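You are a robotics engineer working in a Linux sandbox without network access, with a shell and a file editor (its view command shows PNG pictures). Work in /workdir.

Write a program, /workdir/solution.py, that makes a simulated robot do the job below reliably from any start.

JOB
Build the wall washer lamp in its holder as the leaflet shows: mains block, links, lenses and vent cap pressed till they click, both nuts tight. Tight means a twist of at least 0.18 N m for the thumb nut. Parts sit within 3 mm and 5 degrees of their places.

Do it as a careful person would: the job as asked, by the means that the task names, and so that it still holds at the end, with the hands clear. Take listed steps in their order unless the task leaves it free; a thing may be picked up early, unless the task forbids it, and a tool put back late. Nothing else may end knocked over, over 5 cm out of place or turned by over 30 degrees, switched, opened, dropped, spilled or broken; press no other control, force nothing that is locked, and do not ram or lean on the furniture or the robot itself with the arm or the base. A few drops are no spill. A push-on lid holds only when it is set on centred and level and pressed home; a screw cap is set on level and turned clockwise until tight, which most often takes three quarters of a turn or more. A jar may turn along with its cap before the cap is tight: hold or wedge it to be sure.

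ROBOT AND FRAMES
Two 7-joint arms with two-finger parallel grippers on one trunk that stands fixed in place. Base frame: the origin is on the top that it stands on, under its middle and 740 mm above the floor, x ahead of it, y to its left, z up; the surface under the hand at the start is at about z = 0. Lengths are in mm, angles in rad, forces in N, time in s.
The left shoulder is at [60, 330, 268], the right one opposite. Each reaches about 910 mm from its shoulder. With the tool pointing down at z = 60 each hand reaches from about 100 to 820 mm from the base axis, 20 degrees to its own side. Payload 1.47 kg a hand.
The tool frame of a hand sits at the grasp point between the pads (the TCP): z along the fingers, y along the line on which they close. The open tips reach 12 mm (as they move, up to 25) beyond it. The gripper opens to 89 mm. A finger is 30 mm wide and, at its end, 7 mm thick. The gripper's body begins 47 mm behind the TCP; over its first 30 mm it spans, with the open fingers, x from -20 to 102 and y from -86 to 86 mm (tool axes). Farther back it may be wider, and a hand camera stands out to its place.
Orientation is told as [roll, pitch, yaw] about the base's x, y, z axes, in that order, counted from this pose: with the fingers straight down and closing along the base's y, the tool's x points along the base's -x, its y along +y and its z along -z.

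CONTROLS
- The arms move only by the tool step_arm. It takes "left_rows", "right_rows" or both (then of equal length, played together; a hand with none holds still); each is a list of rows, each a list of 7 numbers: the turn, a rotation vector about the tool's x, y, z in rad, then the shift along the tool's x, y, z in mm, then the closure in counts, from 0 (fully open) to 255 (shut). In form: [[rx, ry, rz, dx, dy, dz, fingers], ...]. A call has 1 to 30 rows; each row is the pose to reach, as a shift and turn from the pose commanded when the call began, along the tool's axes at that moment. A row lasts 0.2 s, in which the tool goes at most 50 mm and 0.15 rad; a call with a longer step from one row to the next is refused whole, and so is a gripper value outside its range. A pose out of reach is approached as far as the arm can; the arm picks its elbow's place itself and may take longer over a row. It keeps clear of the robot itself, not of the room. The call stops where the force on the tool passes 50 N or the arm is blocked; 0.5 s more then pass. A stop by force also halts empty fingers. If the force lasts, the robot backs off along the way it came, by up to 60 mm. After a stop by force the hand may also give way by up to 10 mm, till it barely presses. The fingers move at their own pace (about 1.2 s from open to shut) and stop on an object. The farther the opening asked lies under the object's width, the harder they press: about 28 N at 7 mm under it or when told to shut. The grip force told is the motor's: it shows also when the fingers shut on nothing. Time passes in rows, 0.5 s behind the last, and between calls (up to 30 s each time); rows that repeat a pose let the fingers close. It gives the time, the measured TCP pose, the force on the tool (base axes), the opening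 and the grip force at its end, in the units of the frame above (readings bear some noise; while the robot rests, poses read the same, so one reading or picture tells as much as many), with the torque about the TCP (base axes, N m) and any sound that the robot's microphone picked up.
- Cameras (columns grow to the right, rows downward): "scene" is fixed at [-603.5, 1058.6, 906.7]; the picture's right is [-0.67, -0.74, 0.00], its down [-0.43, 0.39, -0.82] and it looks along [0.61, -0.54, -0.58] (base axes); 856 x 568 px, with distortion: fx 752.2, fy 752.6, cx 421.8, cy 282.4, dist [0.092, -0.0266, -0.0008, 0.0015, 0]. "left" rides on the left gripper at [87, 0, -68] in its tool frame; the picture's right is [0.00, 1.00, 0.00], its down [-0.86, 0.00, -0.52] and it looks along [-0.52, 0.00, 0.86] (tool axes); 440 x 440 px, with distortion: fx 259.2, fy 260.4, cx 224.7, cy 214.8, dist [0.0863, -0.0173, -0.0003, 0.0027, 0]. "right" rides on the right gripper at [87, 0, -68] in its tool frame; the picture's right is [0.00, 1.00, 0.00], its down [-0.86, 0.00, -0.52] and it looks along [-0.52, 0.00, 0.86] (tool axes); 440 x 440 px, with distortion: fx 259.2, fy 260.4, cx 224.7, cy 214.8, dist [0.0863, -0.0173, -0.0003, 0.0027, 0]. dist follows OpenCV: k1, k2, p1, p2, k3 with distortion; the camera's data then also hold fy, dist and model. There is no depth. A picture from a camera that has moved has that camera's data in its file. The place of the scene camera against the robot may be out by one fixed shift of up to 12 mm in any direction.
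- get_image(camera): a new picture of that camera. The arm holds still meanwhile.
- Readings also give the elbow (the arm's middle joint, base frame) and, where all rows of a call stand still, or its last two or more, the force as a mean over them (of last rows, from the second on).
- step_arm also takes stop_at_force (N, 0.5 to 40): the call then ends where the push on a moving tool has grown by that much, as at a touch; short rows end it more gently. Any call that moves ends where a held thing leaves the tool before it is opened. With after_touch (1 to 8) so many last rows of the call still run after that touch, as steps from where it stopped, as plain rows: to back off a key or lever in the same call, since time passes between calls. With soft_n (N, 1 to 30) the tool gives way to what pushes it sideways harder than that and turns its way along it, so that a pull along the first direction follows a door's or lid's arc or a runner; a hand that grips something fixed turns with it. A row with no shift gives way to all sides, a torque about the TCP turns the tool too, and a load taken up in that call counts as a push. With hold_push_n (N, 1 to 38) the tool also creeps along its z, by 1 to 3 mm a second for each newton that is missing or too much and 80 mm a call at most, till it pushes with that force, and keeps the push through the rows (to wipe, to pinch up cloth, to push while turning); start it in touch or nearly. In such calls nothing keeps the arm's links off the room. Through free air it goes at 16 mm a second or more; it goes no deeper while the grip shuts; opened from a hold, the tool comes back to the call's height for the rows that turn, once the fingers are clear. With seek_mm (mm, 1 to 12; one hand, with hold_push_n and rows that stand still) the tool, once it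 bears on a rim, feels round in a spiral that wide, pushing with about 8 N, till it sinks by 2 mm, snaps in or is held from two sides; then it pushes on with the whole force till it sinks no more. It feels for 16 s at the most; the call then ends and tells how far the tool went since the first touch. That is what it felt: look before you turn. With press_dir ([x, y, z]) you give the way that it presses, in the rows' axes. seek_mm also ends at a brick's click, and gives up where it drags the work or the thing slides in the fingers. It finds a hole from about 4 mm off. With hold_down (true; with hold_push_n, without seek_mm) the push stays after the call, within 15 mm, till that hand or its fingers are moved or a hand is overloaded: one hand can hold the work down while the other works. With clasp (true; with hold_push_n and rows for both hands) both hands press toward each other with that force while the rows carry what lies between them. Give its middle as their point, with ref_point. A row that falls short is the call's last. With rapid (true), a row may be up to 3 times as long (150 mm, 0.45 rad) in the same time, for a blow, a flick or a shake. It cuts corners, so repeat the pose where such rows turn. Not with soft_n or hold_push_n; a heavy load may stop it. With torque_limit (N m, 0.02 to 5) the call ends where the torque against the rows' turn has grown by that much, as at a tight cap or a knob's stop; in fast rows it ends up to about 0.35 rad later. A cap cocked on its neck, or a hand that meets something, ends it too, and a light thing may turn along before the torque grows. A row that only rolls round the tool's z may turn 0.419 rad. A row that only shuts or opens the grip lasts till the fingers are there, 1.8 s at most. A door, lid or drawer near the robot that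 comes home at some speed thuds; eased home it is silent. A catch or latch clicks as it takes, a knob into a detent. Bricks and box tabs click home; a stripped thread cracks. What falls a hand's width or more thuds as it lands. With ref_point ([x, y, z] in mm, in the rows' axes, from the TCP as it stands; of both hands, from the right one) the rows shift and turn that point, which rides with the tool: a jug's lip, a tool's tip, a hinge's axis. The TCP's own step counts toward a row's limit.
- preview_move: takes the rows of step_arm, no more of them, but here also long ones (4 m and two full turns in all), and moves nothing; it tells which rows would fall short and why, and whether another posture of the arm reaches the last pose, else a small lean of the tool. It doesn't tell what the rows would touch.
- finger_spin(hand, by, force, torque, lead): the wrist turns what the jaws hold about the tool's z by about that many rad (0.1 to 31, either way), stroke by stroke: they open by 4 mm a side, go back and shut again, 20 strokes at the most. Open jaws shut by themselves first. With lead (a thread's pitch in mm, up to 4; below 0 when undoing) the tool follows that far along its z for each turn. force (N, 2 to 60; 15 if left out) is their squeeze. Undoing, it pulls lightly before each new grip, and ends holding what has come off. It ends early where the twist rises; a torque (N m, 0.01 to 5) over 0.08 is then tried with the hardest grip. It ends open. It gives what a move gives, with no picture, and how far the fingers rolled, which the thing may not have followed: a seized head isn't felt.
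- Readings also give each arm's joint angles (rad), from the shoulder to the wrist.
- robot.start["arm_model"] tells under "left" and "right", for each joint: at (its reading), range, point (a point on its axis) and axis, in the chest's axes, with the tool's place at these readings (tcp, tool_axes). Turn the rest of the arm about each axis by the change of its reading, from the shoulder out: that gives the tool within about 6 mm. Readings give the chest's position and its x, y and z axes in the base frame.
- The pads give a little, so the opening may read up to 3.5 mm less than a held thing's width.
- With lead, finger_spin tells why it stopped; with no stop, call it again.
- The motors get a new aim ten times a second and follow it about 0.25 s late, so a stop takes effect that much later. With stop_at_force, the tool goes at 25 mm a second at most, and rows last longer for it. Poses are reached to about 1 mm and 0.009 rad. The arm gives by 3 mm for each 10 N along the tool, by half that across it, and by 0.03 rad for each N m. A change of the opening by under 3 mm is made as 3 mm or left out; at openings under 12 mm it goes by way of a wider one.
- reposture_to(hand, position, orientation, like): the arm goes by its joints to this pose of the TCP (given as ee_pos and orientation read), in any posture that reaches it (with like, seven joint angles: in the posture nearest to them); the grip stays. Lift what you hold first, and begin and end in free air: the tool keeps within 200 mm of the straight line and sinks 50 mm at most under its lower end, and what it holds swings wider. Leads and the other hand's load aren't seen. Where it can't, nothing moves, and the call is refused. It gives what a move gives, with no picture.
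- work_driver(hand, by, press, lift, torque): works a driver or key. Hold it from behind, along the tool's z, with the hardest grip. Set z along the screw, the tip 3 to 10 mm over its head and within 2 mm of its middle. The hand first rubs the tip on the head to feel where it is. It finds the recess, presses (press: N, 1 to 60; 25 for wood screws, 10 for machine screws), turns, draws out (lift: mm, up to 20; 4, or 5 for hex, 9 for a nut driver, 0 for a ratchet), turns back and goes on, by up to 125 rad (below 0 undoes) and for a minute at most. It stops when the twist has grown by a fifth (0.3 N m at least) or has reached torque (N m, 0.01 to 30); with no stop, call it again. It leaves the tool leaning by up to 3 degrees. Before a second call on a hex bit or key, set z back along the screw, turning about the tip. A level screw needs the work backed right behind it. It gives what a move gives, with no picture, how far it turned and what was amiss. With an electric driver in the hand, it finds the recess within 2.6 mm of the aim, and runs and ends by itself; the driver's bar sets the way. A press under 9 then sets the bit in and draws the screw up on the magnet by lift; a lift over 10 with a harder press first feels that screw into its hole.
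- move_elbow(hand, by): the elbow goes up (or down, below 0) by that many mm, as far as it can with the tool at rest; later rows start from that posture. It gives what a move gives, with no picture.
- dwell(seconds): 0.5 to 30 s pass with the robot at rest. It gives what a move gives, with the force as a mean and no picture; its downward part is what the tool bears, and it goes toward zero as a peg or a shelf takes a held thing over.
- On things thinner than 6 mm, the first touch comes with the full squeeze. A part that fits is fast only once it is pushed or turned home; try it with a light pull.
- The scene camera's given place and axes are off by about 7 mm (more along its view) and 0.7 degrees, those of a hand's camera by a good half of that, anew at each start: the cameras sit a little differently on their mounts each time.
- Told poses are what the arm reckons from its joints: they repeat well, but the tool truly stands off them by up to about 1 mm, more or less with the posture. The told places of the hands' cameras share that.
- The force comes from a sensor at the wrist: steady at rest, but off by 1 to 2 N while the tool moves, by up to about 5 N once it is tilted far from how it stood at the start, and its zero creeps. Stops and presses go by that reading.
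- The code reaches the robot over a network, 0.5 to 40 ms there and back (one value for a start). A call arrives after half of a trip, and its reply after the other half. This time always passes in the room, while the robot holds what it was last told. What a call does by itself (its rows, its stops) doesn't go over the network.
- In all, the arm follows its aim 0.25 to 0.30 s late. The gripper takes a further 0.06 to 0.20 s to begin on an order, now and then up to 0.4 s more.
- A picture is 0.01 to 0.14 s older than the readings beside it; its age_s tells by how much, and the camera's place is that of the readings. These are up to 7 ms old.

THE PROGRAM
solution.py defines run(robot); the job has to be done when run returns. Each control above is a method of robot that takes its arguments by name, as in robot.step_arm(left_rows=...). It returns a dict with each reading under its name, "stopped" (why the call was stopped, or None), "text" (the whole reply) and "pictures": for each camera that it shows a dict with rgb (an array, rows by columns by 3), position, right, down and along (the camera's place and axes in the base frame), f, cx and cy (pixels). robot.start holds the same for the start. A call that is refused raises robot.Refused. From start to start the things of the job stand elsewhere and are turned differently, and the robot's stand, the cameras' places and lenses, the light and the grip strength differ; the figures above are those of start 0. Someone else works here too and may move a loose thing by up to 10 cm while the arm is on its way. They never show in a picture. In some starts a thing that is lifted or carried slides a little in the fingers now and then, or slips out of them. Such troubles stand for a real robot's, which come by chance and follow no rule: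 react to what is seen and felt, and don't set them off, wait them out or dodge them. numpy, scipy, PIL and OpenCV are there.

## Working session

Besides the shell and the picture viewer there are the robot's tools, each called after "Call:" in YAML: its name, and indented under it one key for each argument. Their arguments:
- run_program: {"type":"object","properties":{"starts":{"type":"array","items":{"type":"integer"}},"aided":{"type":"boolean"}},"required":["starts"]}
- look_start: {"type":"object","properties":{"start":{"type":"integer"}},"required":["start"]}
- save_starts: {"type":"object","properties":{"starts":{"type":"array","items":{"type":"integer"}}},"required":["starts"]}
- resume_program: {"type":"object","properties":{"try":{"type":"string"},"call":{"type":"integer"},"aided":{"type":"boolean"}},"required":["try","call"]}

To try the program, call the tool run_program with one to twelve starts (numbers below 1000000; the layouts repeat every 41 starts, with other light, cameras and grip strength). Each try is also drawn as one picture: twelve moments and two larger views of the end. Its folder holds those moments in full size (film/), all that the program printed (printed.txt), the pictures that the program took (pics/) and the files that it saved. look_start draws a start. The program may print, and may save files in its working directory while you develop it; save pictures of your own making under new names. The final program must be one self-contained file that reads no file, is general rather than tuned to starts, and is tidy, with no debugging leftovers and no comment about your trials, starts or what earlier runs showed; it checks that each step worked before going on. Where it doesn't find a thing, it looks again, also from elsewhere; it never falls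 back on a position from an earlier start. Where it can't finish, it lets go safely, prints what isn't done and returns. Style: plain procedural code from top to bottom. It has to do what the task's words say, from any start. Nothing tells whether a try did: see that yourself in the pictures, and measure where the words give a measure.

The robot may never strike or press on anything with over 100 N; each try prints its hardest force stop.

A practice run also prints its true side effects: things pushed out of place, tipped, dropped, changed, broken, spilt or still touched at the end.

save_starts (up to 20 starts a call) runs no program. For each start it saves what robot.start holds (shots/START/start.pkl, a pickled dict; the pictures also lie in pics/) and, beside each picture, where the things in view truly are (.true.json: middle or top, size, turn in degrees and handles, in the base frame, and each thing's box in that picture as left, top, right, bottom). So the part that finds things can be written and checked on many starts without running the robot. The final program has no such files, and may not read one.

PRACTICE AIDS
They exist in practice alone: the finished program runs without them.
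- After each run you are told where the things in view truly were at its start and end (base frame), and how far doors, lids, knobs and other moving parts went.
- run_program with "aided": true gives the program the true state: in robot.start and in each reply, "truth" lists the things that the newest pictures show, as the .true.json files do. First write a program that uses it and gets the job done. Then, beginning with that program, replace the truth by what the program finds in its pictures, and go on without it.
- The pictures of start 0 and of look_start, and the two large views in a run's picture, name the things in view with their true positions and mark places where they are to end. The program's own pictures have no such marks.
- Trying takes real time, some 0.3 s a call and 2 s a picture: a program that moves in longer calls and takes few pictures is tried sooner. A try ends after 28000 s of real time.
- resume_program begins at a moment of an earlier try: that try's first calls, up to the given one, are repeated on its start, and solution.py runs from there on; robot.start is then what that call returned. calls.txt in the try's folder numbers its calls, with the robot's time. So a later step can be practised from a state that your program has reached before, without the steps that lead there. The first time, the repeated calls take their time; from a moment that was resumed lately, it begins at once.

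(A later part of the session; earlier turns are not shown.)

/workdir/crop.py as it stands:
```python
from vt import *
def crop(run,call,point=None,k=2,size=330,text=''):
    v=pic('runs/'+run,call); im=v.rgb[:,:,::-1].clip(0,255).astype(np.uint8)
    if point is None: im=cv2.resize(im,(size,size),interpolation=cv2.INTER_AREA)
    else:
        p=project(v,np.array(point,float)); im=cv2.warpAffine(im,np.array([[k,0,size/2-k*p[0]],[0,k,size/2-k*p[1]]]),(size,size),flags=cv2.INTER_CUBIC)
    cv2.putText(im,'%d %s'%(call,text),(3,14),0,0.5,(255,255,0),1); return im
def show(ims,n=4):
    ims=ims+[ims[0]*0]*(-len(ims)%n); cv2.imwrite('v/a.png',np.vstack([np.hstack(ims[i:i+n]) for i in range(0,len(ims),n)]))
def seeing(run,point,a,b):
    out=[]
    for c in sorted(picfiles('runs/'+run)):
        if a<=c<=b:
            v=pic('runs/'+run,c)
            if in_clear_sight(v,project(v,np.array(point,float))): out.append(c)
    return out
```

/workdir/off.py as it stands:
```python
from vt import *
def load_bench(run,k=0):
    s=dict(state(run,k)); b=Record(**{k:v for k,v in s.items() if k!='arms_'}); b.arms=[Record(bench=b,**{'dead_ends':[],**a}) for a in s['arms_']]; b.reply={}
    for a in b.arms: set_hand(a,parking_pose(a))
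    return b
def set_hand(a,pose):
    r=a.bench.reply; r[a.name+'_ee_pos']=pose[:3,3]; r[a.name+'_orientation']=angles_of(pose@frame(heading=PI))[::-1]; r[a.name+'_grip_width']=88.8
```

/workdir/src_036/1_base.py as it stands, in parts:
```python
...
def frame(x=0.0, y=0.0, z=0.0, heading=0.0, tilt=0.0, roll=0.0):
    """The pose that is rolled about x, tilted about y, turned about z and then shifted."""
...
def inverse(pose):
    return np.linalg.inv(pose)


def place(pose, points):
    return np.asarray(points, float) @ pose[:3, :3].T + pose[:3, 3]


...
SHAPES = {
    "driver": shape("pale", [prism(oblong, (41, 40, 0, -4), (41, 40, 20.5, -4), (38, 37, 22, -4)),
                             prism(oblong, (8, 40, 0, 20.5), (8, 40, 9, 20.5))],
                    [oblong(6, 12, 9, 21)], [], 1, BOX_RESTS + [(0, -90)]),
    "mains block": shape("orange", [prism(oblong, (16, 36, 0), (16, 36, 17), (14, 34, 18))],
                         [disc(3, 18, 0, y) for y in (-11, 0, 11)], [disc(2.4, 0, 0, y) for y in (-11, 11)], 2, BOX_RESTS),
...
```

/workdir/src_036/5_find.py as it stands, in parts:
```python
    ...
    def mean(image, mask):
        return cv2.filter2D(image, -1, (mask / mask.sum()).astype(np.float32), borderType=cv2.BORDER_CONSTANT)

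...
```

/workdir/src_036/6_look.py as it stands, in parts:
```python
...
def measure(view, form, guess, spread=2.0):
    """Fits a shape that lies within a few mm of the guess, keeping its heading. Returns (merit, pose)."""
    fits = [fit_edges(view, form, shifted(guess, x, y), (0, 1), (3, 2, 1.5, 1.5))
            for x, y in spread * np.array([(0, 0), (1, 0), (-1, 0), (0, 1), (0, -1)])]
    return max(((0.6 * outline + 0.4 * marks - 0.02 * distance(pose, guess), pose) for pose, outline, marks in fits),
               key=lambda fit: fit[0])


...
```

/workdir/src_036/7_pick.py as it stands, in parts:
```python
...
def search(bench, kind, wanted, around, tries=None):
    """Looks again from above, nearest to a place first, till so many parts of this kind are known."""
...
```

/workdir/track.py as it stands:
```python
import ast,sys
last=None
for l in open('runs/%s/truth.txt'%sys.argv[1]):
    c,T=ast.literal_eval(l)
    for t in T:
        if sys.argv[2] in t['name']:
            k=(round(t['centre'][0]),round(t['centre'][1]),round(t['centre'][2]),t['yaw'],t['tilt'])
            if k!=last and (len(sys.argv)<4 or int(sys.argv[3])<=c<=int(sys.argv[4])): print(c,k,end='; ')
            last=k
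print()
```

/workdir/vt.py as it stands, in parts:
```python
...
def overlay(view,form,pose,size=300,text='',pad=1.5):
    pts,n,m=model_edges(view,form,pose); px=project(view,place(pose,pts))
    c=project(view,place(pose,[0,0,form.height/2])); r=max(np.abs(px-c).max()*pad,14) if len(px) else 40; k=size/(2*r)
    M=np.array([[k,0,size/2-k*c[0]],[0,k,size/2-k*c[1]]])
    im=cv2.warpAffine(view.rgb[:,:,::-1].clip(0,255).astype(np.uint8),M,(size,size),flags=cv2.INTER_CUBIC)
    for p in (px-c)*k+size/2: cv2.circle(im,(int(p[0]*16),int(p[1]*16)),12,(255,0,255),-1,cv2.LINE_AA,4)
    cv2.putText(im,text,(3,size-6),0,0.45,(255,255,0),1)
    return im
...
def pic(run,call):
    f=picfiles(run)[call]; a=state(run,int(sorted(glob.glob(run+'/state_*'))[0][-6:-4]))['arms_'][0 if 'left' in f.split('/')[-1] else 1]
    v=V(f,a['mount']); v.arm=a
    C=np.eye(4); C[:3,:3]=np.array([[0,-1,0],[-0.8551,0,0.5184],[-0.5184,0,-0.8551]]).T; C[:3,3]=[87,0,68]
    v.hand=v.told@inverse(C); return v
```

```bash
cd /workdir && L(){ awk -v a=$2 -v b=$3 '$1>=a && $1<=b' runs/036_start$1/log.txt | cut -c1-${4:-150} | sed 's/  */ /g'; }; L 62 195 330 | grep -vE "poke ([3-9]|1[0-9]) " | head -24; echo; L 62 825 960 | grep -vE "poke ([3-9]|1[0-9]) "|head -40; echo; L 71 1060 1090; echo; L 76 350 420 | grep -vE "poke ([3-9]|1[0-9]) "
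```

```text
195 293 poke 0 4 [ 0.48 0.53 10.9 ] 0.29 
200 300 slide mains block -1.80
205 305 poke 0 4 [ 0.17 0.13 10.8 ] 0.40 
212 312 poke 1 4 [-0.03 -0.07 10.8 ] 0.40 
217 317 poke 2 4 [ 0.28 0.53 11. ] 0.29 
299 400 poke 20 4 [ 1.16 -0.98 10.8 ] 0.23 
306 407 poke 21 4 [-0.01 1.73 9.3 ] 0.00 
307 410 poke 21 10 [0.19 2.03 1.1 ] 0.00 
308 412 press 12 [283.7 223.7 56. ] 
309 414 press 20 [283.7 223.6 56. ] 
314 422 top mains block [0.58 2.13 1.2 ]
315 425 press 24 [283.6 223.8 67. ] heard: snap
317 426 check mains block True | off [0.4 2.3 0. ] turn 0 tilt 0
322 432 checkpoint 2 real 431
322 432 == plan red module left [172.58 531.05] 30
325 436 gauge dot 0.96 [0.28 1.99 0. ] 
329 444 looked red module [172.58 531.05] (([170.8 534.24] 0.00 0.85 | off [-1. -0.7 0. ] turn -1 tilt 0)) (0.85)

827 1113 looked cover [436.72 98.54] (([436.05 94.8 ] 0.00 0.97 | off [-0.6 2.3 0.8] turn 1 tilt 0)) (0.95)
831 1116 pregrasp [0.8 0.23] 0.99 74 43.31
834 1122 gripped 58.90 23.90 [-0.42 0.57 -0.26] | off [-0.8 -0.3 0.7] turn 1 tilt 0
839 1128 hover 0 (0 0 0) 0 | off [ 0.1 -0.7 -0.5] turn -0 tilt 2
845 1138 poke 0 4 [ 0.37 -0.17 20.3 ] 0.10 
850 1147 slide cover 0.30
858 1154 poke 0 4 [-0.12 -0.78 19.9 ] -0.30 
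865 1161 poke 1 4 [ 0.06 0.42 20. ] 0.22 
870 1166 poke 2 4 [-0.23 -0.28 18.4 ] 0.22 
871 1169 poke 2 10 [ 0.37 -0.17 11.1 ] 0.22 
895 1196 TROUBLE the cover does not go into its seat
900 1208 put [-0.8 -1. -0.44] [45.84 -0.23] [ 0.59 0.64 0.29 1.75 -0.26 0.8 -0.64]
902 1210 == plan cover right [438.09 183.41] 66
906 1213 gauge stud 0.28 [1.54 1.33 0. ] 
909 1216 gauge stud 0.95 [-0.36 2.08 0. ] 
912 1219 looked cover [438.09 183.41] () (0.07)
912 1219 TROUBLE the cover is not where it was
915 1228 straighten right [-0.53 -0.63 -0.45 2.24 -0.26 1.48 0.28]
921 1235 search cover 1 1 ()
921 1235 == plan cover left [442.78 103.46] 64
921 1235 straighten left [-0.15 -0.65 0.61 2.52 0.62 0.7 -0.45]
927 1242 gauge stud 0.49 [0.2 3.05 0. ] 
930 1245 gauge stud 0.98 [0.63 0.94 0. ] 
933 1247 looked cover [442.78 103.46] (([443.34 103.74] 0.00 0.82 | off [0.3 1. 0.8] turn -1 tilt 0)) (0.72)
937 1250 pregrasp [0.39 0.91] 0.95 74 43.31
940 1256 gripped 57.90 24.10 [ 0.13 -0.18 0.84] | off [0.4 0.8 0.8] turn -1 tilt 0
946 1262 hover 0 (0 0 0) 0 | off [-0.7 0.3 0. ] turn -0 tilt 0
953 1277 poke 0 4 [0.81 0.13 0.2 ] -0.28 
958 1287 top cover [ 0.27 -0.06 0.65]
960 1288 check cover True | off [0.5 0.9 0.8] turn -0 tilt 0

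1062 1766 straighten right [-0.39 -0.66 -0.54 2.23 -0.32 1.5 0.34]
1068 1774 gauge spigot 0.67 [-0.82 -2.28 0. ] 
1072 1779 looked vent cap [ 272.84 -246.36] (([ 271.2 -246.9] 0.00 1.00 )) (1.00)
1073 1781 !! step_arm () stopped in row 2 (left hand): the held thing left the tool; the commanded pose is now the measured one
1078 1788 pregrasp [0.97 0.61] 1.00 38 25.28
1082 1794 gripped 21.60 27.50 [-0.07 -0.54 0.51] | off [0.7 1.1 0. ] turn 0 tilt 0
1088 1802 hover 0 (0 0 0) 0 | off [ 0.9 -0.6 0.3] turn 0 tilt 0

351 505 gripped 16.10 21.20 [ 0.06 0.34 -0.57] | off [-0.5 -0. 0. ] turn -1 tilt 0
357 516 hover 0 (0 0 0) 0 | off [-0.7 0.2 -2.5] turn -1 tilt 0
360 520 poke 0 4 [ 0.35 0.02 12.29] -0.10 
365 527 slide link 2.29
369 531 poke 0 4 [ 0.45 0.12 10. ] -0.04 
372 534 poke 1 4 [-0.55 -0.48 10. ] -0.04 
375 537 poke 2 4 [ 0.85 0.23 10. ] -0.04 
396 558 TROUBLE the link does not go into its seat
401 570 put [-0.1 0.6 -0.01] [0. 0.11] [-0.14 -0.26 -0.62 2.96 -0.36 0.43 0.25]
403 572 == plan link left [266.68 488.06] 57
403 572 straighten left [-0.18 -0.42 -0.57 2.94 -0.39 0.61 0.28]
411 581 gauge post 0.87 [-1.5 -0.05 0. ] 
411 581 straighten left [ 0.88 -0.62 -0.18 3.02 -0.14 0.74 -0.74]
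418 590 looked link [266.68 488.06] (([265.64 487.81] 0.00 0.97 | off [-0.2 -0.9 0. ] turn -0 tilt 0)) (0.97)
```

```bash
cd /workdir && cat > gst.py <<'E'
import glob,re,sys,collections,numpy as np
G=collections.defaultdict(list)
for f in sorted(sum((glob.glob('runs/%s*/log.txt'%a) for a in sys.argv[1:]),[])):
    g=[];n=0;slide=0
    for l in open(f):
        w=l.split()
        if len(w)<3: continue
        if w[2]=='==': g=[];n=0;slide=0
        if w[2]=='gauge':
            m=re.search(r'gauge (.*?) (-?[\d.]+) \[(.*?)\]',l); g.append((m[1].split()[-1],float(m[2]),np.array(m[3].split(),float)[:2],int(w[0])))
        if w[2]=='poke' and w[4]=='4': n+=1
        if w[2]=='slide': slide=float(w[-1])
        if w[2]=='check' or 'go into its seat' in l:
            kind=w[3] if w[2]=='check' else w[4]
            for x in g: G[x[0]+'/'+(kind if kind not in('red','green','blue') else 'module')].append((x[1],n,slide,f[5:-8],x[3],x[2]))
            g=[]
for k,R in G.items():
    m=np.array([r[0] for r in R]); n=np.array([r[1] for r in R])
    print(k,len(R),'merit',np.percentile(m,[0,5,25,50]).round(2),'first try %.0f%%'%(100*(n==1).mean()),'>4:',[(r[3].replace('start',''),r[4],r[0],r[1],r[2]) for r in R if r[1]>4 and abs(r[2])<2][:7])
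E
python3 gst.py 030 031 032 033 034 036
```

```text
post/driver 38 merit [0.61 0.63 0.65 0.66] first try 84% >4: [('030_4', 101, 0.62, 9, 0.89)]
pins/mains 38 merit [0.33 0.69 0.74 0.77] first try 82% >4: [('036_62', 170, 0.33, 23, -1.8)]
dot/module 112 merit [0.96 0.97 0.98 0.99] first try 97% >4: []
post/link 110 merit [0.67 0.78 0.86 0.91] first try 92% >4: [('036_55', 367, 0.8, 5, -0.21)]
module/reflector 104 merit [0.56 0.67 0.71 0.75] first try 99% >4: []
reflector/lens 99 merit [0.51 0.61 0.75 0.78] first try 97% >4: [('030_10', 674, 0.79, 15, -0.0)]
stud/cover 62 merit [0.33 0.61 0.86 0.93] first try 84% >4: [('033_30', 1186, 0.67, 12, -0.1), ('033_30', 1189, 0.72, 12, -0.1), ('036_62', 821, 0.33, 7, 0.3), ('036_62', 824, 0.86, 7, 0.3)]
stud/nut 60 merit [0.49 0.58 0.76 0.81] first try 57% >4: [('031_32', 851, 0.83, 6, 0.1), ('032_16', 1135, 0.64, 12, 0.5), ('032_20', 1327, 0.87, 5, 0.1), ('033_26', 1235, 0.87, 9, 0.1), ('033_26', 1400, 0.72, 17, 1.6), ('033_30', 1351, 0.88, 5, 0.0), ('034_39', 1718, 0.87, 6, 0.1)]
spigot/vent 29 merit [0.61 0.64 0.71 0.77] first try 97% >4: []
```

```bash
cd /workdir && python3 - <<'E'
from crop import *
from off import *
r='036_start62'; b=load_bench('runs/'+r,1)
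ims=[]
for c,f,at in ((170,'pins',frame(-167,0,24)),(821,'stud',frame(-191,0,83)),(906,'stud',frame(-191,0,83)),(927,'stud',frame(-191,0,83))):
    v=pic('runs/'+r,c); g=v.arm['lamp']@at; m,p=measure(v,SHAPES[f],g); print(c,m,place(inverse(g),p[:3,3]))
    ims.append(overlay(v,SHAPES[f],p,330,'%d %.2f'%(c,m),2.2 if f=='pins' else 4))
show(ims)
E
```

```text
170 0.3316154647672272 [-0.    1.64  0.  ]
821 0.3261526885886993 [0.95 1.25 0.  ]
906 0.282911593828031 [1.54 1.33 0.  ]
927 0.4876393811427384 [0.2  3.05 0.  ]
```

View /workdir/v/a.png

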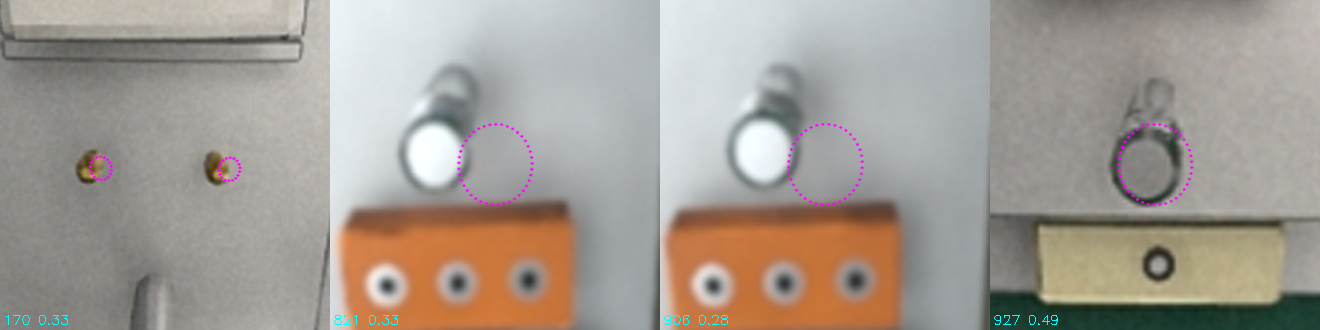

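```bash
cd /workdir && grep -E "calibrated|gauge" runs/036_start62/log.txt | cut -c1-130 | sed 's/  */ /g' | head -30; python3 track.py 036_start62 finned | cut -c1-600; grep -h calibrated runs/03[3-6]*/log.txt | awk '{print $(NF-2), $(NF-1), $NF}' | sort -n | sed -n '1,4p;$p'
```

```text
52 58 calibrated right 15 [ 0.58 -0.97 2.48] [ 1.63 -0.29 0.04] [286.09 57.06] -91.60 0.19 0.48
74 89 calibrated left 16 [-0.48 -2.54 1.23] [-0.71 0.05 -0.63] [283.69 57.37] -89.30 0.28 0.84
107 166 gauge post 0.63 [-0.47 2.48 0. ] 
170 265 gauge pins 0.33 [-0. 1.64 0. ] 
325 436 gauge dot 0.96 [0.28 1.99 0. ] 
362 493 gauge dot 0.97 [0.22 1.29 0. ] 
401 547 gauge dot 0.99 [0.08 0.67 0. ] 
441 605 gauge post 0.83 [0.21 2.65 0. ] 
487 670 gauge post 0.79 [-0.12 -1.46 0. ] 
528 728 gauge post 0.87 [0.64 0.91 0. ] 
570 784 gauge red module 0.71 [-0.58 -1.35 0. ] 
606 824 gauge green module 0.61 [-0.35 0.09 0. ] 
647 877 gauge blue module 0.68 [-0.63 1.6 0. ] 
653 887 gauge blue module 0.67 [-0.3 1.78 0. ] 
698 948 gauge reflector 0.60 [-0.07 2.77 0. ] 
735 996 gauge reflector 0.71 [-0.63 2.61 0. ] 
777 1052 gauge reflector 0.78 [-0.87 1.84 0. ] 
821 1108 gauge stud 0.33 [0.95 1.25 0. ] 
824 1111 gauge stud 0.86 [-0.83 2.62 0. ] 
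906 1213 gauge stud 0.28 [1.54 1.33 0. ] 
909 1216 gauge stud 0.95 [-0.36 2.08 0. ] 
927 1242 gauge stud 0.49 [0.2 3.05 0. ] 
930 1245 gauge stud 0.98 [0.63 0.94 0. ] 
970 1300 gauge stud 0.58 [0.43 3.35 0. ] 
1015 1511 gauge stud 0.88 [1.28 0.61 0. ] 
1078 1757 gauge spigot 0.88 [ 0.13 -3.02 0. ] 
1087 1767 gauge spigot 0.89 [ 0.25 -2.97 0. ] 

-91.60 0.19 0.48
-91.59 0.22 0.66
-90.97 0.26 0.61
-90.83 0.26 0.60
-89.30 0.28 0.84
```

```bash
cd /workdir && ls && wc -l src/*.py && cat build.sh && cat src/1_base*.py
```

```text
allpos.py
bench_survey.py
build.sh
cal0.py
cal1.py
cal5.npy
col0.pkl
col1.pkl
crop.py
dev.py
dsum.py
e.py
e1.py
e2.py
e3.py
ed.py
exp1.py
exp2.py
exp3.py
exp4.py
exp5.py
exp6.py
exp7.py
geo.py
gst.py
hov.py
ik.py
kin0.py
lab.py
lamps.pkl
lint.py
mast.py
mont.py
mos.py
o0.txt
o1.txt
off.py
pics
pr.py
runs
shots
side.py
smoke.py
sol.py
solution.py
src
src_036
src_bak8
start0
stats.py
summ.py
t1.py
t10.py
t11.py
t12.py
t13.py
t14.py
t15.py
t16.py
t17.py
t18.py
t19.py
t2.py
t20.py
t21.py
t22.py
t23.py
t24.py
t3.py
t4.py
t5.py
t6.py
t7.py
t8.py
t9.py
track.py
v
vt.py
xlib.py
   159 src/1_base.py
   294 src/2_vision.py
   104 src/3_room.py
   295 src/4_arm.py
   260 src/5_find.py
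   173 src/6_look.py
   471 src/7_pick.py
   262 src/8_build.py
  2018 total
#!/bin/bash
# ./build.sh            dev build      ./build.sh resume STATE.pkl      ./build.sh final
cd /workdir
if [ "$1" = final ]; then
  cat src/*.py | sed -e '/if not dev_resume(bench):/{n;s/^    //}' | grep -v '#dev$' > solution.py
else
  cat src/*.py dev.py > solution.py
  if [ "$1" = resume ]; then echo "RESUME = '/workdir/$2'" >> solution.py; python3 -c "import pickle;print('call',pickle.load(open('$2','rb'))[0])"; else echo "RESUME = None" >> solution.py; fi
  cp solution.py sol.py
fi
python3 -c "import ast;ast.parse(open('solution.py').read())"
"""Builds the wall washer lamp in its holder, in the order of the leaflet.

The hand cameras survey the bench and are calibrated on the coloured dots of
the lamp's base. Each part is then measured from close by, picked up, set on
its seat by touch, pressed or screwed home, and checked.

Poses are 4 x 4 matrices in the base frame (mm, rad). A part's frame lies at
the middle of its underside, with x along the lamp once it is built in. A
hand's frame lies at the TCP, with z up the wrist and x toward the camera. The
lamp's frame lies on the bench under the green dot, with x toward the blue dot.
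"""
from functools import lru_cache
from itertools import chain, islice, product
from types import SimpleNamespace as Record

import cv2
import numpy as np
from scipy import ndimage
from scipy.optimize import least_squares
from scipy.spatial.transform import Rotation

PI = np.pi


class Failed(Exception):
    """A step did not work."""


# ---------------------------------------------------------------- geometry

def wrap(angle):
    return (angle + PI) % (2 * PI) - PI


def frame(x=0.0, y=0.0, z=0.0, heading=0.0, tilt=0.0, roll=0.0):
    """The pose that is rolled about x, tilted about y, turned about z and then shifted."""
    (ch, ct, cr), (sh, st, sr) = np.cos([heading, tilt, roll]), np.sin([heading, tilt, roll])
    return np.array([[ch * ct, ch * st * sr - sh * cr, ch * st * cr + sh * sr, x],
                     [sh * ct, sh * st * sr + ch * cr, sh * st * cr - ch * sr, y],
                     [-st, ct * sr, ct * cr, z],
                     [0, 0, 0, 1]])


def inverse(pose):
    return np.linalg.inv(pose)


def place(pose, points):
    return np.asarray(points, float) @ pose[:3, :3].T + pose[:3, 3]


def heading_of(pose):
    return np.arctan2(pose[1, 0], pose[0, 0])


def tilt_of(pose):
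    return -np.arcsin(np.clip(pose[2, 0], -1, 1))


def lean_of(pose):
    return np.arccos(np.clip(pose[2, 2], -1, 1))


def shifted(pose, x=0.0, y=0.0, z=0.0):
    return frame(x, y, z) @ pose


def distance(a, b):
    return np.linalg.norm(a[:2, 3] - b[:2, 3])


def lowest(pose, points):
    return place(pose, points)[:, 2].min()


def disc(radius, z, x=0.0, y=0.0, count=32):
    angle = np.arange(count) * 2 * PI / count
    return np.c_[x + radius * np.cos(angle), y + radius * np.sin(angle), np.full(count, z)]


def oblong(length, width, z, x=0.0, y=0.0):
    return np.array([[1, 1, 0], [-1, 1, 0], [-1, -1, 0], [1, -1, 0]]) * [length / 2, width / 2, 0] + [x, y, z]


def prism(outline, *levels):
    """A convex body from (size ..., z) levels of a disc or an oblong."""
    return np.vstack([outline(*level) for level in levels])


# ---------------------------------------------------------------- the lamp and its parts

PLATE, STUD_TOP, LAMP_MIDDLE = 24.0, 83.0, -43.0
DOTS = {"red": -62.0, "green": 0.0, "blue": 62.0}
STUDS = (-191.0, 105.0)
WINDOWS = [x - LAMP_MIDDLE for x in DOTS.values()]


def shape(colour, bodies, marks=(), under=(), turns=1, tipped=()):
    """Convex bodies, outlines on the top and on the underside, how many turns about z look alike
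    (0: all), and the tilts and rolls in degrees at which the shape can rest besides upright."""
    points = np.vstack(bodies)
    rests = [frame(0, 0, 0, 0, *np.radians(angles)) for angles in tipped]
    rests = [shifted(rest, *-place(rest, points).mean(0)[:2], -place(rest, points)[:, 2].min()) for rest in rests]
    return Record(colour=colour, bodies=bodies, marks=[*marks, *(mark[::-1] for mark in under)], turns=turns, points=points,
                  rests=[frame()] + rests, height=points[:, 2].max(), radius=np.hypot(*points[:, :2].T).max())


BOX_RESTS, ROUND_RESTS = [(0, 180), (0, 90), (-90, 0)], [(180, 0), (90, 0)]


def module_shape(colour):
    holes = [[disc(2.4, z, -18, 15), disc(2.4, z, 18, -15)] for z in (9, 0)]
    return shape(colour, [prism(oblong, (50, 42, 0), (50, 42, 9)), prism(disc, (10, 9), (10, 12), (8, 14))],
                 [disc(5.5, 14)] + holes[0], holes[1], 2, BOX_RESTS)


SHAPES = {
    "driver": shape("pale", [prism(oblong, (41, 40, 0, -4), (41, 40, 20.5, -4), (38, 37, 22, -4)),
                             prism(oblong, (8, 40, 0, 20.5), (8, 40, 9, 20.5))],
                    [oblong(6, 12, 9, 21)], [], 1, BOX_RESTS + [(0, -90)]),
    "mains block": shape("orange", [prism(oblong, (16, 36, 0), (16, 36, 17), (14, 34, 18))],
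                         [disc(3, 18, 0, y) for y in (-11, 0, 11)], [disc(2.4, 0, 0, y) for y in (-11, 11)], 2, BOX_RESTS),
    "red module": module_shape("red"),
    "green module": module_shape("green"),
    "blue module": module_shape("blue"),
    "link": shape("yellow", [prism(oblong, (20, 16, 0), (20, 16, 13.2), (18.4, 14.4, 14))],
                  [oblong(4, 9, 14)], [oblong(4, 9, 0)], 2, BOX_RESTS),
    "reflector": shape("dark", [prism(disc, (19, 0), (19, 19.5), (18.5, 20))], [disc(16, 20)], [disc(11.7, 0)], 0, ROUND_RESTS),
    "lens": shape("pale", [prism(disc, (19, 4), (19, 12)), prism(disc, (14.5, 0), (14.5, 4)),
                           prism(disc, (13, 12), (9, 14.4), (3, 16))], [], [], 0, ROUND_RESTS),
    "nut": shape("pale", [prism(disc, (12.7, 6), (12.7, 18)), prism(disc, (8, 0), (8, 6))],
                 [disc(4.1, 18)], [disc(8, 0)], 0, ROUND_RESTS + [(52, 0)]),
    "vent cap": shape("pale", [prism(disc, (11, 0), (11, 13), (8, 16))], [], [disc(5.6, 0)], 0, ROUND_RESTS),
    "cover": shape("plain", [prism(oblong, (320.5, 58, 0), (320.5, 58, 41.4)), prism(disc, (5, 41.4, -90), (5, 50.5, -90))],
                   [disc(15.4, 41.4, x) for x in WINDOWS] + [disc(4.2, 41.4, x) for x in (-148, 148)]),
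    "pins": shape(None, [disc(1.8, 7, 0, y) for y in (-11, 11)]),
    "dot": shape(None, [disc(7.7, 0)]),
    "post": shape(None, [prism(oblong, (10, 16, 0), (10, 16, 9))]),
    "stud": shape(None, [disc(4, 0)]),
    "spigot": shape(None, [disc(5, 0)], [disc(2.45, 0)]),
}


def leaflet_step(kind, x, z, feature, feature_x, feature_z, fastening=None):
    """A part, its seat along the lamp, the feature by which the seat is measured, and how the part is made fast."""
    return Record(kind=kind, seat=frame(x, 0, z), feature=feature, feature_at=frame(feature_x, 0, feature_z), fastening=fastening)


STEPS = [
    leaflet_step("driver", -123, PLATE, "post", -93, PLATE),
    leaflet_step("mains block", -167, PLATE, "pins", -167, PLATE, "press"),
    *(leaflet_step(f"{colour} module", x, PLATE, "dot", x, PLATE) for colour, x in DOTS.items()),
    *(leaflet_step("link", x - 31, 33, "post", x - 31, PLATE, "press") for x in DOTS.values()),
    *(leaflet_step("reflector", x, 33, f"{colour} module", x, PLATE) for colour, x in DOTS.items()),
    *(leaflet_step("lens", x, 49, "reflector", x, 33, "press") for x in DOTS.values()),
    leaflet_step("cover", LAMP_MIDDLE, PLATE, "stud", STUDS[0], STUD_TOP),
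    *(leaflet_step("nut", x, 65.4, "stud", x, STUD_TOP, "screw") for x in STUDS),
    leaflet_step("vent cap", -133, 65.4, "spigot", -133, 74.5, "press"),
]
```

```bash
cd /workdir && cat src/6_look*.py
```

```text
# ---------------------------------------------------------------- looking around

def overhead_views(arm, bearings, radius, height):
    """Views straight down from places on a circle round the arm's column."""
    bench = arm.bench
    for bearing in bearings:
        camera = from_polar(arm, arm.side * np.radians(bearing), radius, height, tilt=-CAMERA_TILT)
        pose = camera @ frame(-CAMERA_AHEAD, 0, -CAMERA_UP)
        if (bench.lamp is None or on_bench(bench, camera[:3, 3], 680)) and reach_left(arm, pose) > 0 and reaches(arm, pose):
            yield take_view(arm)


def viewpoints(arm, point, heading):
    """Free hand poses from which the camera shows the point, the nearest and steepest views with this heading first."""
    bearing, poses = polar(arm, frame(*point))[0], []
    for turned, back, aside, height in product((heading, bearing, bearing + 1.3, bearing - 1.3),
                                               (68, 45, 20, -10, -40, -80, -125), (0, 45, -45, 90, -90, 130, -130),
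                                               (55, 80, 110, 150, 200, 260)):
        out, up = np.hypot(CAMERA_AHEAD - back, aside), CAMERA_UP + height
        if abs(aside) < 0.5 * up and out < 0.85 * up:
            poses.append((up + out + 45 * abs(wrap(turned - heading)), frame(*point, turned) @ frame(-back, aside, height)))
    for _, pose in sorted(poses, key=lambda entry: entry[0]):
        if reach_left(arm, pose, EASY_FOLD) > 0 and polar(arm, pose)[1] > 195 and not ruled_out(arm, pose, 25) \
                and is_free(arm.bench, [pose], hand_points(89), 12):
            yield pose


def look_at(arm, point, heading, radius=None):
    """A view of the point from close by, with as little as can be of this radius round it hidden,
    or None where the arm finds no place for it."""
    arm.opening, poses = WIDE_OPEN, viewpoints(arm, point, heading)
    if radius:
        obstacles, outline = screens(arm.bench), disc(0.9 * radius, 8, *point[:2], 8)
        poses = sorted(islice(poses, 60), key=lambda pose: sum(
            hidden(place(pose, [CAMERA_AHEAD, 0, CAMERA_UP]), obstacles, edge) for edge in outline))
    for pose in islice(poses, 4):
        if reaches(arm, pose):
            return take_view(arm)
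    return None


def overview_poses(arm):
    """Hand poses from which the camera shows the whole lamp, or most of it, the best first."""
    middle = arm.bench.lamp @ frame(LAMP_MIDDLE)
    area, poses = place(middle, box_surface((-200, 200), (-65, 65), (0, 60), 40)), []
    for height, turn, tilt, ahead in product((330, 390, 450), (0, 0.7, -0.7, 1.4, -1.4), (0, -0.27, -0.54), range(-120, 200, 40)):
        camera = frame(*middle[:2, 3], height, polar(arm, middle)[0] + turn) @ frame(ahead, tilt=tilt)
        up, left, back = place(inverse(camera @ frame(tilt=CAMERA_TILT)), area).T
        shown = (np.maximum(abs(up), abs(left)) < -0.78 * back) & clear_of_gripper(left / back, up / back)
        poses.append((height + abs(ahead) + 25 * abs(turn) - 1500 * shown.mean(), camera @ frame(-CAMERA_AHEAD, 0, -CAMERA_UP)))
    return (pose for _, pose in sorted(poses, key=lambda entry: entry[0])
            if reach_left(arm, pose, EASY_FOLD) > 15 and is_free(arm.bench, [pose], hand_points(89), 12))


def still_view(arm, pose):
    """Takes in the view with the open hand at rest in this pose. Returns it, or None where the arm finds no way."""
    arm.opening = WIDE_OPEN
    if not reaches(arm, pose):
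        return None
    play(arm, [pose] * 2)
    view = take_view(arm)
    take_in(arm.bench, view)
    return view


def remember_lamp(arm):
    """Keeps a picture of the whole lamp, to tell later whether something has fallen on it."""
    views = (Record(arm=arm, pose=pose, view=still_view(arm, pose)) for pose in islice(overview_poses(arm), 4))
    arm.bench.overview = next((overview for overview in views if overview.view), None)


def strays_on_lamp(bench, kind):
    """The patches of this kind's colour that have come to lie on or against the lamp since it was last pictured."""
    last = bench.overview
    view = last and still_view(last.arm, last.pose)
    bench.loose = [part for part in bench.loose
                   if part.kind == "cover" or gap(lamp_blocks(bench.lamp), place(part.pose, SHAPES[part.kind].points)) > 2]
    return changes_on_lamp(bench, last.view, view, SHAPES[kind].colour) if view else []


def measure(view, form, guess, spread=2.0):
    """Fits a shape that lies within a few mm of the guess, keeping its heading. Returns (merit, pose)."""
    fits = [fit_edges(view, form, shifted(guess, x, y), (0, 1), (3, 2, 1.5, 1.5))
            for x, y in spread * np.array([(0, 0), (1, 0), (-1, 0), (0, 1), (0, -1)])]
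    return max(((0.6 * outline + 0.4 * marks - 0.02 * distance(pose, guess), pose) for pose, outline, marks in fits),
               key=lambda fit: fit[0])


def dot_sightings(view, lamp):
    """The pixels at which a view shows the coloured dots, with their places along the lamp."""
    found = []
    for colour, x in DOTS.items():
        expected = place(lamp, [x, 0, PLATE])
        near = [point for merit, point in dot_spots(view, colour) if merit > 0.4 and np.linalg.norm(point - expected) < 28]
        if near:
            pose, outline, _ = fit_edges(view, SHAPES["dot"], frame(*near[0]), (0, 1))
            if outline > 0.6 and in_clear_sight(view, project(view, place(pose, disc(10, 0)))).all():
                found.append((view, x, project(view, pose[:3, 3])))
    return found


def calibrate(arm):
    """Finds how the camera truly sits on the hand, and where this arm reckons the lamp to be,
    from views of the dots with the hand turned several ways."""
    bench, found = arm.bench, []
    dots = [place(bench.lamp, [x, 0, PLATE]) for x in DOTS.values()]
    dots.sort(key=lambda dot: abs(polar(arm, frame(*dot))[1] - 380))
    for turn, back, height in ((0, -20, 190), (-1.9, -20, 190), (-1.9, 35, 85), (0, 35, 85), (1.9, 35, 85), (1.9, -20, 190)):
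        poses = [frame(*dot, polar(arm, frame(*dot))[0] + turn * share) @ frame(-back, 0, height)
                 for share in (1, 0.8) for dot in dots]
        poses = [pose for pose in poses if reach_left(arm, pose, EASY_FOLD) > 0 and is_free(bench, [pose], hand_points(89), 12)]
        if any(reaches(arm, pose) for pose in poses[:3]):
            found += dot_sightings(take_view(arm), bench.lamp)
    if len({id(view) for view, _, _ in found}) < 4 or len({x for _, x, _ in found}) < 2:
        raise Failed(f"the {arm.name} camera does not see the lamp's dots")

    def misses(values):
        lamp, errors = frame(*values[6:8], 0, values[8]), [values[:3] / 30, values[3:6] * 10]
        for view, x, pixel in found:
            view.pose = view.told @ frame(*values[:6])
            errors.append(project(view, place(lamp, [x, 0, PLATE])) - pixel)
        return np.concatenate(errors)

    fit = least_squares(misses, np.r_[arm.mount, bench.lamp[:2, 3], heading_of(bench.lamp)], x_scale="jac")
    fit = least_squares(misses, fit.x, x_scale="jac", loss="soft_l1", f_scale=0.5)
    note("calibrated", arm.name, len(found), fit.x[:3], np.degrees(fit.x[3:6]), fit.x[6:8], np.degrees(fit.x[8]), np.std(fit.fun[6:]), abs(fit.fun[6:]).max())  #dev
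    arm.mount = fit.x[:6]
    arm.lamp = bench.lamp = frame(*fit.x[6:8], 0, fit.x[8])


def survey(bench):
    """Finds the lamp, the furniture and the loose parts, and calibrates both cameras."""
    for arm in bench.arms + bench.arms[:1]:
        if not arm.parked:
            arm.parked = reposture(arm, parking_pose(arm))
    views = []
    for radius, height in ((370, 440), (300, 400)):
        for arm in bench.arms:
            for view in overhead_views(arm, (-75, -40, -5, 30, 65, 100), radius, height):
                views.append((arm, view))
                if bench.lamp is None:
                    bench.lamp = find_lamp(view)
        if bench.lamp is not None:
            break
    else:
        raise Failed("the lamp's base is not to be seen")
    bench.tall = robot_blocks(bench.arms) + furniture(bench, [view for _, view in views])
    for arm in bench.arms[::-1]:
        calibrate(arm)
    for arm, view in views:
        view.pose = view.told @ frame(*arm.mount)
    bench.tall = robot_blocks(bench.arms) + furniture(bench, [view for _, view in views])
    for _, view in views:
        take_in(bench, view)
    remember_lamp(bench.arms[0])
    note("loose", [(part.kind, part.pose[:2, 3].round(1).tolist(), round(float(part.merit), 2)) for part in bench.loose])  #dev


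def examine(bench, view, kind, guess, expected=None):
    """Takes in a close view of the place where a part is thought to lie. Returns the part, if it is there."""
    if kind == "cover":
        pose, outline, marks = fit_edges(view, SHAPES[kind], guess, (0, 1, 3), (9, 6, 4, 3, 2, 1.5))
        merit = min(outline, marks)
    elif kind in bench.fallen:
        merit, pose = identify(view, kind, [*place(guess, SHAPES[kind].points.mean(0))[:2], 0], 24, expected)
    else:
        merit, pose = locate(view, kind, guess, 18)
    sought = [Record(kind=kind, pose=pose, merit=merit)]
    seen = [part for part in take_in(bench, view, sought) if part.kind == kind and distance(part.pose, guess) < 35]
    note("looked", kind, guess[:2, 3], [(part.pose[:2, 3], np.degrees(lean_of(part.pose)), part.merit, truth_off(part.pose, kind)) for part in seen], [part.merit for part in sought])  #dev
    return min(seen, key=lambda part: distance(part.pose, guess), default=None)
```

```bash
cd /workdir && cat src/8_build*.py
```

```text
# ---------------------------------------------------------------- building

TIGHTENING, PITCH = 0.27, 1.25


def gauge(arm, feature, at, heading):
    """Measures a feature of the lamp, given in the lamp's frame. Returns its pose."""
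    form, guess = SHAPES[feature], arm.lamp @ at
    view = look_at(arm, place(guess, [0, 0, form.height]), heading)
    if view is None:
        return guess
    merit, pose = measure(view, form, guess)
    note("gauge", feature, merit, place(inverse(guess), pose[:3, 3]), truth_near(guess, "finned"))  #dev
    return pose if merit > 0.4 and distance(pose, guess) < 4 else guess


def find_seat(arm, step, heading):
    seat = gauge(arm, step.feature, step.feature_at, heading) @ inverse(step.feature_at) @ step.seat
    if step.kind == "cover":
        first = place(seat, [STUDS[0] - LAMP_MIDDLE, 0, 0])
        second = gauge(arm, step.feature, frame(STUDS[1], 0, STUD_TOP), heading)[:3, 3]
        seat = frame(*(first + second)[:2] / 2, PLATE, np.arctan2(*(second - first)[1::-1]))
    return seat


def clicked(bench):
    return bench.heard.rfind("snap") > bench.heard.rfind("pop")


def come_near(arm, goal, rim):
    """Lowers the held part till it is just above the rim of its seat."""
    if lower(arm, height_over(arm, goal) - rim - 2, 4, 2):
        rise(arm, 2)


def touch_down(arm, goal, force):
    """Lowers the held part till it bears with this force. Returns the hand's height over the goal."""
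    if not lower(arm, height_over(arm, goal) + 2 + force / 2, force):
        lower(arm, 9, force)
    return height_over(arm, goal)


def feel_into_seat(arm, goal, attempts):
    """Lowers the held part at places round the goal till it sinks into its seat. Returns whether it did."""
    kind = arm.held.kind
    how, jams = HANDLING[kind], 0
    come_near(arm, goal, how.rim)
    height = height_over(arm, goal) - 2
    for attempt in range(attempts):
        spread, angle = 0.45 * np.sqrt(attempt), 2.4 * attempt
        settle(arm, shifted(goal, spread * np.cos(angle), spread * np.sin(angle), height + 1.5), 0.35, SHAPES[kind].radius)
        for force, deep in ((4, 2.6), (10, how.entered)):
            height = touch_down(arm, goal, force)
            note("poke", attempt, force, place(inverse(goal), hand_pose(arm)[:3, 3]), np.degrees(wrap(heading_of(hand_pose(arm)) - heading_of(goal))), arm.bench.heard)  #dev
            if height < deep or clicked(arm.bench):
                return True
            if height > how.rim - 0.8:
                break
        rise(arm, 2)
        jams += height < how.rim - 3
        if jams == 4:
            break
    rise(arm, how.rim + 4, 3)
    return False


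def feel_slide(arm, goal):
    """Sets the held part on the rim beside its seat. Returns how far it has slid down in the fingers."""
    rim = HANDLING[arm.held.kind].rim
    settle(arm, at_least(goal @ frame(0, 4.5), hand_pose(arm)[2, 3]), 0.8)
    come_near(arm, goal, rim)
    slide = touch_down(arm, goal, 4) - rim
    note("slide", arm.held.kind, slide)  #dev
    rise(arm, 4)
    return slide


def set_in_seat(arm, goal):
    """Sets the held part in its seat, allowing for a slide in the fingers."""
    held = arm.held
    if DEV.always_slide: feel_slide(arm, goal)  #dev
    if feel_into_seat(arm, goal, 1):
        return
    slide, attempts = feel_slide(arm, goal), 24
    if abs(slide) > 2:
        goal, held.in_hand, attempts = shifted(goal, z=slide), shifted(held.in_hand, z=-slide), 6
    if not feel_into_seat(arm, goal, attempts):
        rise(arm, 8)
        raise Failed(f"the {held.kind} does not go into its seat")


def press(arm, forces):
    """Presses down with each force in turn till there is a click."""
    for force in forces:
        if not clicked(arm.bench):
            lower(arm, 0.65 * force + 3, force, 1.0)
            note("press", force, hand_pose(arm)[:3, 3], arm.bench.heard)  #dev


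def feel_top(arm, part):
    """Rests the fingertips on a part that has just been let go. Returns how far it stands above its seat."""
    opening, depth = HANDLING[part.kind].probe
    top = place(part.pose, [0, 0, SHAPES[part.kind].height - depth + tip_length(opening)])
    goal = frame(*top, heading_of(hand_pose(arm)))
    set_opening(arm, opening)
    if not lower(arm, height_over(arm, goal) - 7, 4, 2.5):
        lower(arm, height_over(arm, goal) + 6, 4)
    note("top", part.kind, place(inverse(goal), hand_pose(arm)[:3, 3]))  #dev
    return height_over(arm, goal)


def screw_tight(arm, goal):
    """Spins the nut down its stud. Returns whether it then holds the tightening twist without turning."""
    bench, arm.held = arm.bench, None
    for _ in range(7):
        bench.reply = bench.robot.finger_spin(hand=arm.name, by=31, force=20, torque=TIGHTENING, lead=PITCH)
        note("spin", height_over(arm, goal), bench.reply["stopped"], bench.reply["text"].split("fingers rolled")[-1].split())  #dev
        stopped, arm.opening = bench.reply["stopped"], reading(arm, "grip_width")
        if height_over(arm, goal) < 1:
            rise(arm, 2 - height_over(arm, goal))
        if stopped:
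            set_opening(arm, 0)
            pose = hand_pose(arm)
            stopped = play(arm, [pose @ frame(heading=-0.008 * k) for k in range(1, 23)], torque_limit=TIGHTENING)
            note("twist", stopped, turn_between(pose, hand_pose(arm)), reading(arm, "grip_width"), reading(arm, "finger_force"))  #dev
            if stopped and "torque" in stopped:
                return True
    return False


def take_back(arm, held, grasp, fastening):
    """Grips a part that does not seem to sit right and lifts it off, unless it is a push fit
    that withstands a light pull. Returns whether the part came off."""
    bench = arm.bench
    set_opening(arm, held.width + 12)
    settle(arm, at_least(grasp, hand_pose(arm)[2, 3]), 0.6)
    lower(arm, height_over(arm, grasp), 5, 2.5)
    for _ in range(4 * (fastening == "screw")):
        bench.reply = bench.robot.finger_spin(hand=arm.name, by=-31, force=20, torque=3 * TIGHTENING, lead=-PITCH)
        note("undo", height_over(arm, grasp), bench.reply["stopped"], bench.reply["text"].split("fingers rolled")[-1].split(), reading(arm, "grip_width"))  #dev
        if bench.reply["stopped"]:
            break
    set_opening(arm, held.width - 9)
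    arm.held = held
    if lower(arm, -6, 4, 0.5) and fastening == "press":
        let_go(arm, held, 40)
        return False
    rise(arm, HANDLING[held.kind].rim + 10, 3)
    return True


def build_in(plan, step):
    """Picks the part, sets it in its seat, makes it fast and checks by click, twist and height that it is home."""
    arm, bench, form = plan.arm, plan.arm.bench, SHAPES[step.kind]
    if abs(reading(arm, "joint angles")[2]) > 0.9:
        straighten(arm, polar(arm, arm.lamp)[0])
    part = Record(kind=step.kind, pose=find_seat(arm, step, heading_of(arm.lamp @ plan.grip)))
    pick(plan)
    held, goal = arm.held, part.pose @ inverse(arm.held.in_hand)
    hover = shifted(goal, z=72 if step.kind == "cover" else max(32, HANDLING[step.kind].rim + 12))
    travel(arm, hover, goal)
    settle(arm, hover, 0.8, form.radius)
    if DEV.truth: take_view(arm)  #dev
    note("hover", 0, [0, 0, 0], 0, truth_off(hand_pose(arm) @ arm.held.in_hand, step.kind))  #dev
    bench.heard = ""
    set_in_seat(arm, goal)
    if step.fastening == "press":
        press(arm, (12, 20))
    tight = step.fastening != "screw" or screw_tight(arm, goal)
    grasp = hand_pose(arm)
    let_go(arm, held, form.height + 12)
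    home = clicked(bench)
    if not home:
        high = feel_top(arm, part)
        if step.fastening == "press" and high < 3.5:
            press(arm, (24, 32, 40, 40))
        home = clicked(bench) if step.fastening == "press" else tight and abs(high) < 2.6
        rise(arm, 18)
    if not home and take_back(arm, held, grasp, step.fastening):
        bench.fallen.add(step.kind)
        raise Failed(f"the {step.kind} did not go home")
    bench.built.append(part)
    if DEV.truth: take_view(arm)  #dev
    note("check", step.kind, home, truth_off(part.pose, step.kind))  #dev


def parts_for(bench, step):
    """The loose parts that can serve for a step. After a mishap the place of it is looked at again,
    and where parts are missing they are searched for."""
    kind, around = step.kind, bench.lamp @ step.seat
    if bench.lost is not None:
        for heights in ((0, 0), (5, -2, 0, 10, -2, 0)):
            if kind in bench.fallen:
                clear_lamp(bench, kind, heights)
            search(bench, kind, still_needed(bench, kind), bench.lost, 4)
            if surely_seen(bench, kind) == still_needed(bench, kind):
                break
        around, bench.lost = bench.lost, None
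    for _ in range(2):
        if not of_kind(bench, kind):
            bench.fallen.add(kind)
            search(bench, kind, 1, around)
    return of_kind(bench, kind)


def do_step(bench, step):
    """Builds in the step's part, after moving it or turning it over if need be, and starts anew after
    a mishap. Returns the arm that did it."""
    seat, trouble = bench.lamp @ step.seat, f"the {step.kind} does not come to lie within reach"
    for _ in range(24):
        try:
            for arm in bench.arms:
                if arm.held:
                    put_aside(arm)
            parts = parts_for(bench, step)
            if not parts:
                trouble = f"no {step.kind} is to be seen"
                break
            plan = next((plan for part in parts for plan in useful_plans(bench, part, seat)), None)
            if plan is None:
                move_to_better_place(bench, parts[0], seat)
            elif not is_upright(plan.part):
                turn_over(bench, plan)
            else:
                note("== plan", step.kind, plan.arm.name, plan.pose[:2, 3], round(plan.ease))  #dev
                build_in(plan, step)
                return plan.arm
        except (Failed, bench.robot.Refused) as mishap:
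            trouble = str(mishap)
            note("TROUBLE", trouble)  #dev
    raise Failed(trouble)


def withdraw(bench):
    """Puts down what is still held and takes the hands well clear of the bench."""
    for arm in sorted(bench.arms, key=lambda arm: arm.parked):
        try:
            if arm.held:
                put_aside(arm)
            park(arm)
        except (Failed, bench.robot.Refused) as mishap:
            print(f"The {arm.name} hand could not withdraw: {mishap}.")


def run(robot):
    bench = Record(robot=robot, reply=robot.start, heard="", lamp=None, loose=[], built=[], lost=None, searches=0,
                   fallen=set(), overview=None)
    bench.arms = [make_arm(bench, "left", 1), make_arm(bench, "right", -1)]
    bench.tall = robot_blocks(bench.arms)
    try:
        if not dev_resume(bench):  #dev
            survey(bench)
        for step in STEPS[len(bench.built):]:
            dev_checkpoint(bench)  #dev
            remember_lamp(do_step(bench, step))
        print("The lamp is built.")
    except (Failed, robot.Refused) as trouble:
        print(f"Stopped: {trouble}. Not built in: {', '.join(step.kind for step in STEPS[len(bench.built):])}.")
        note("TROUBLE FINAL", trouble)  #dev
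    withdraw(bench)
```

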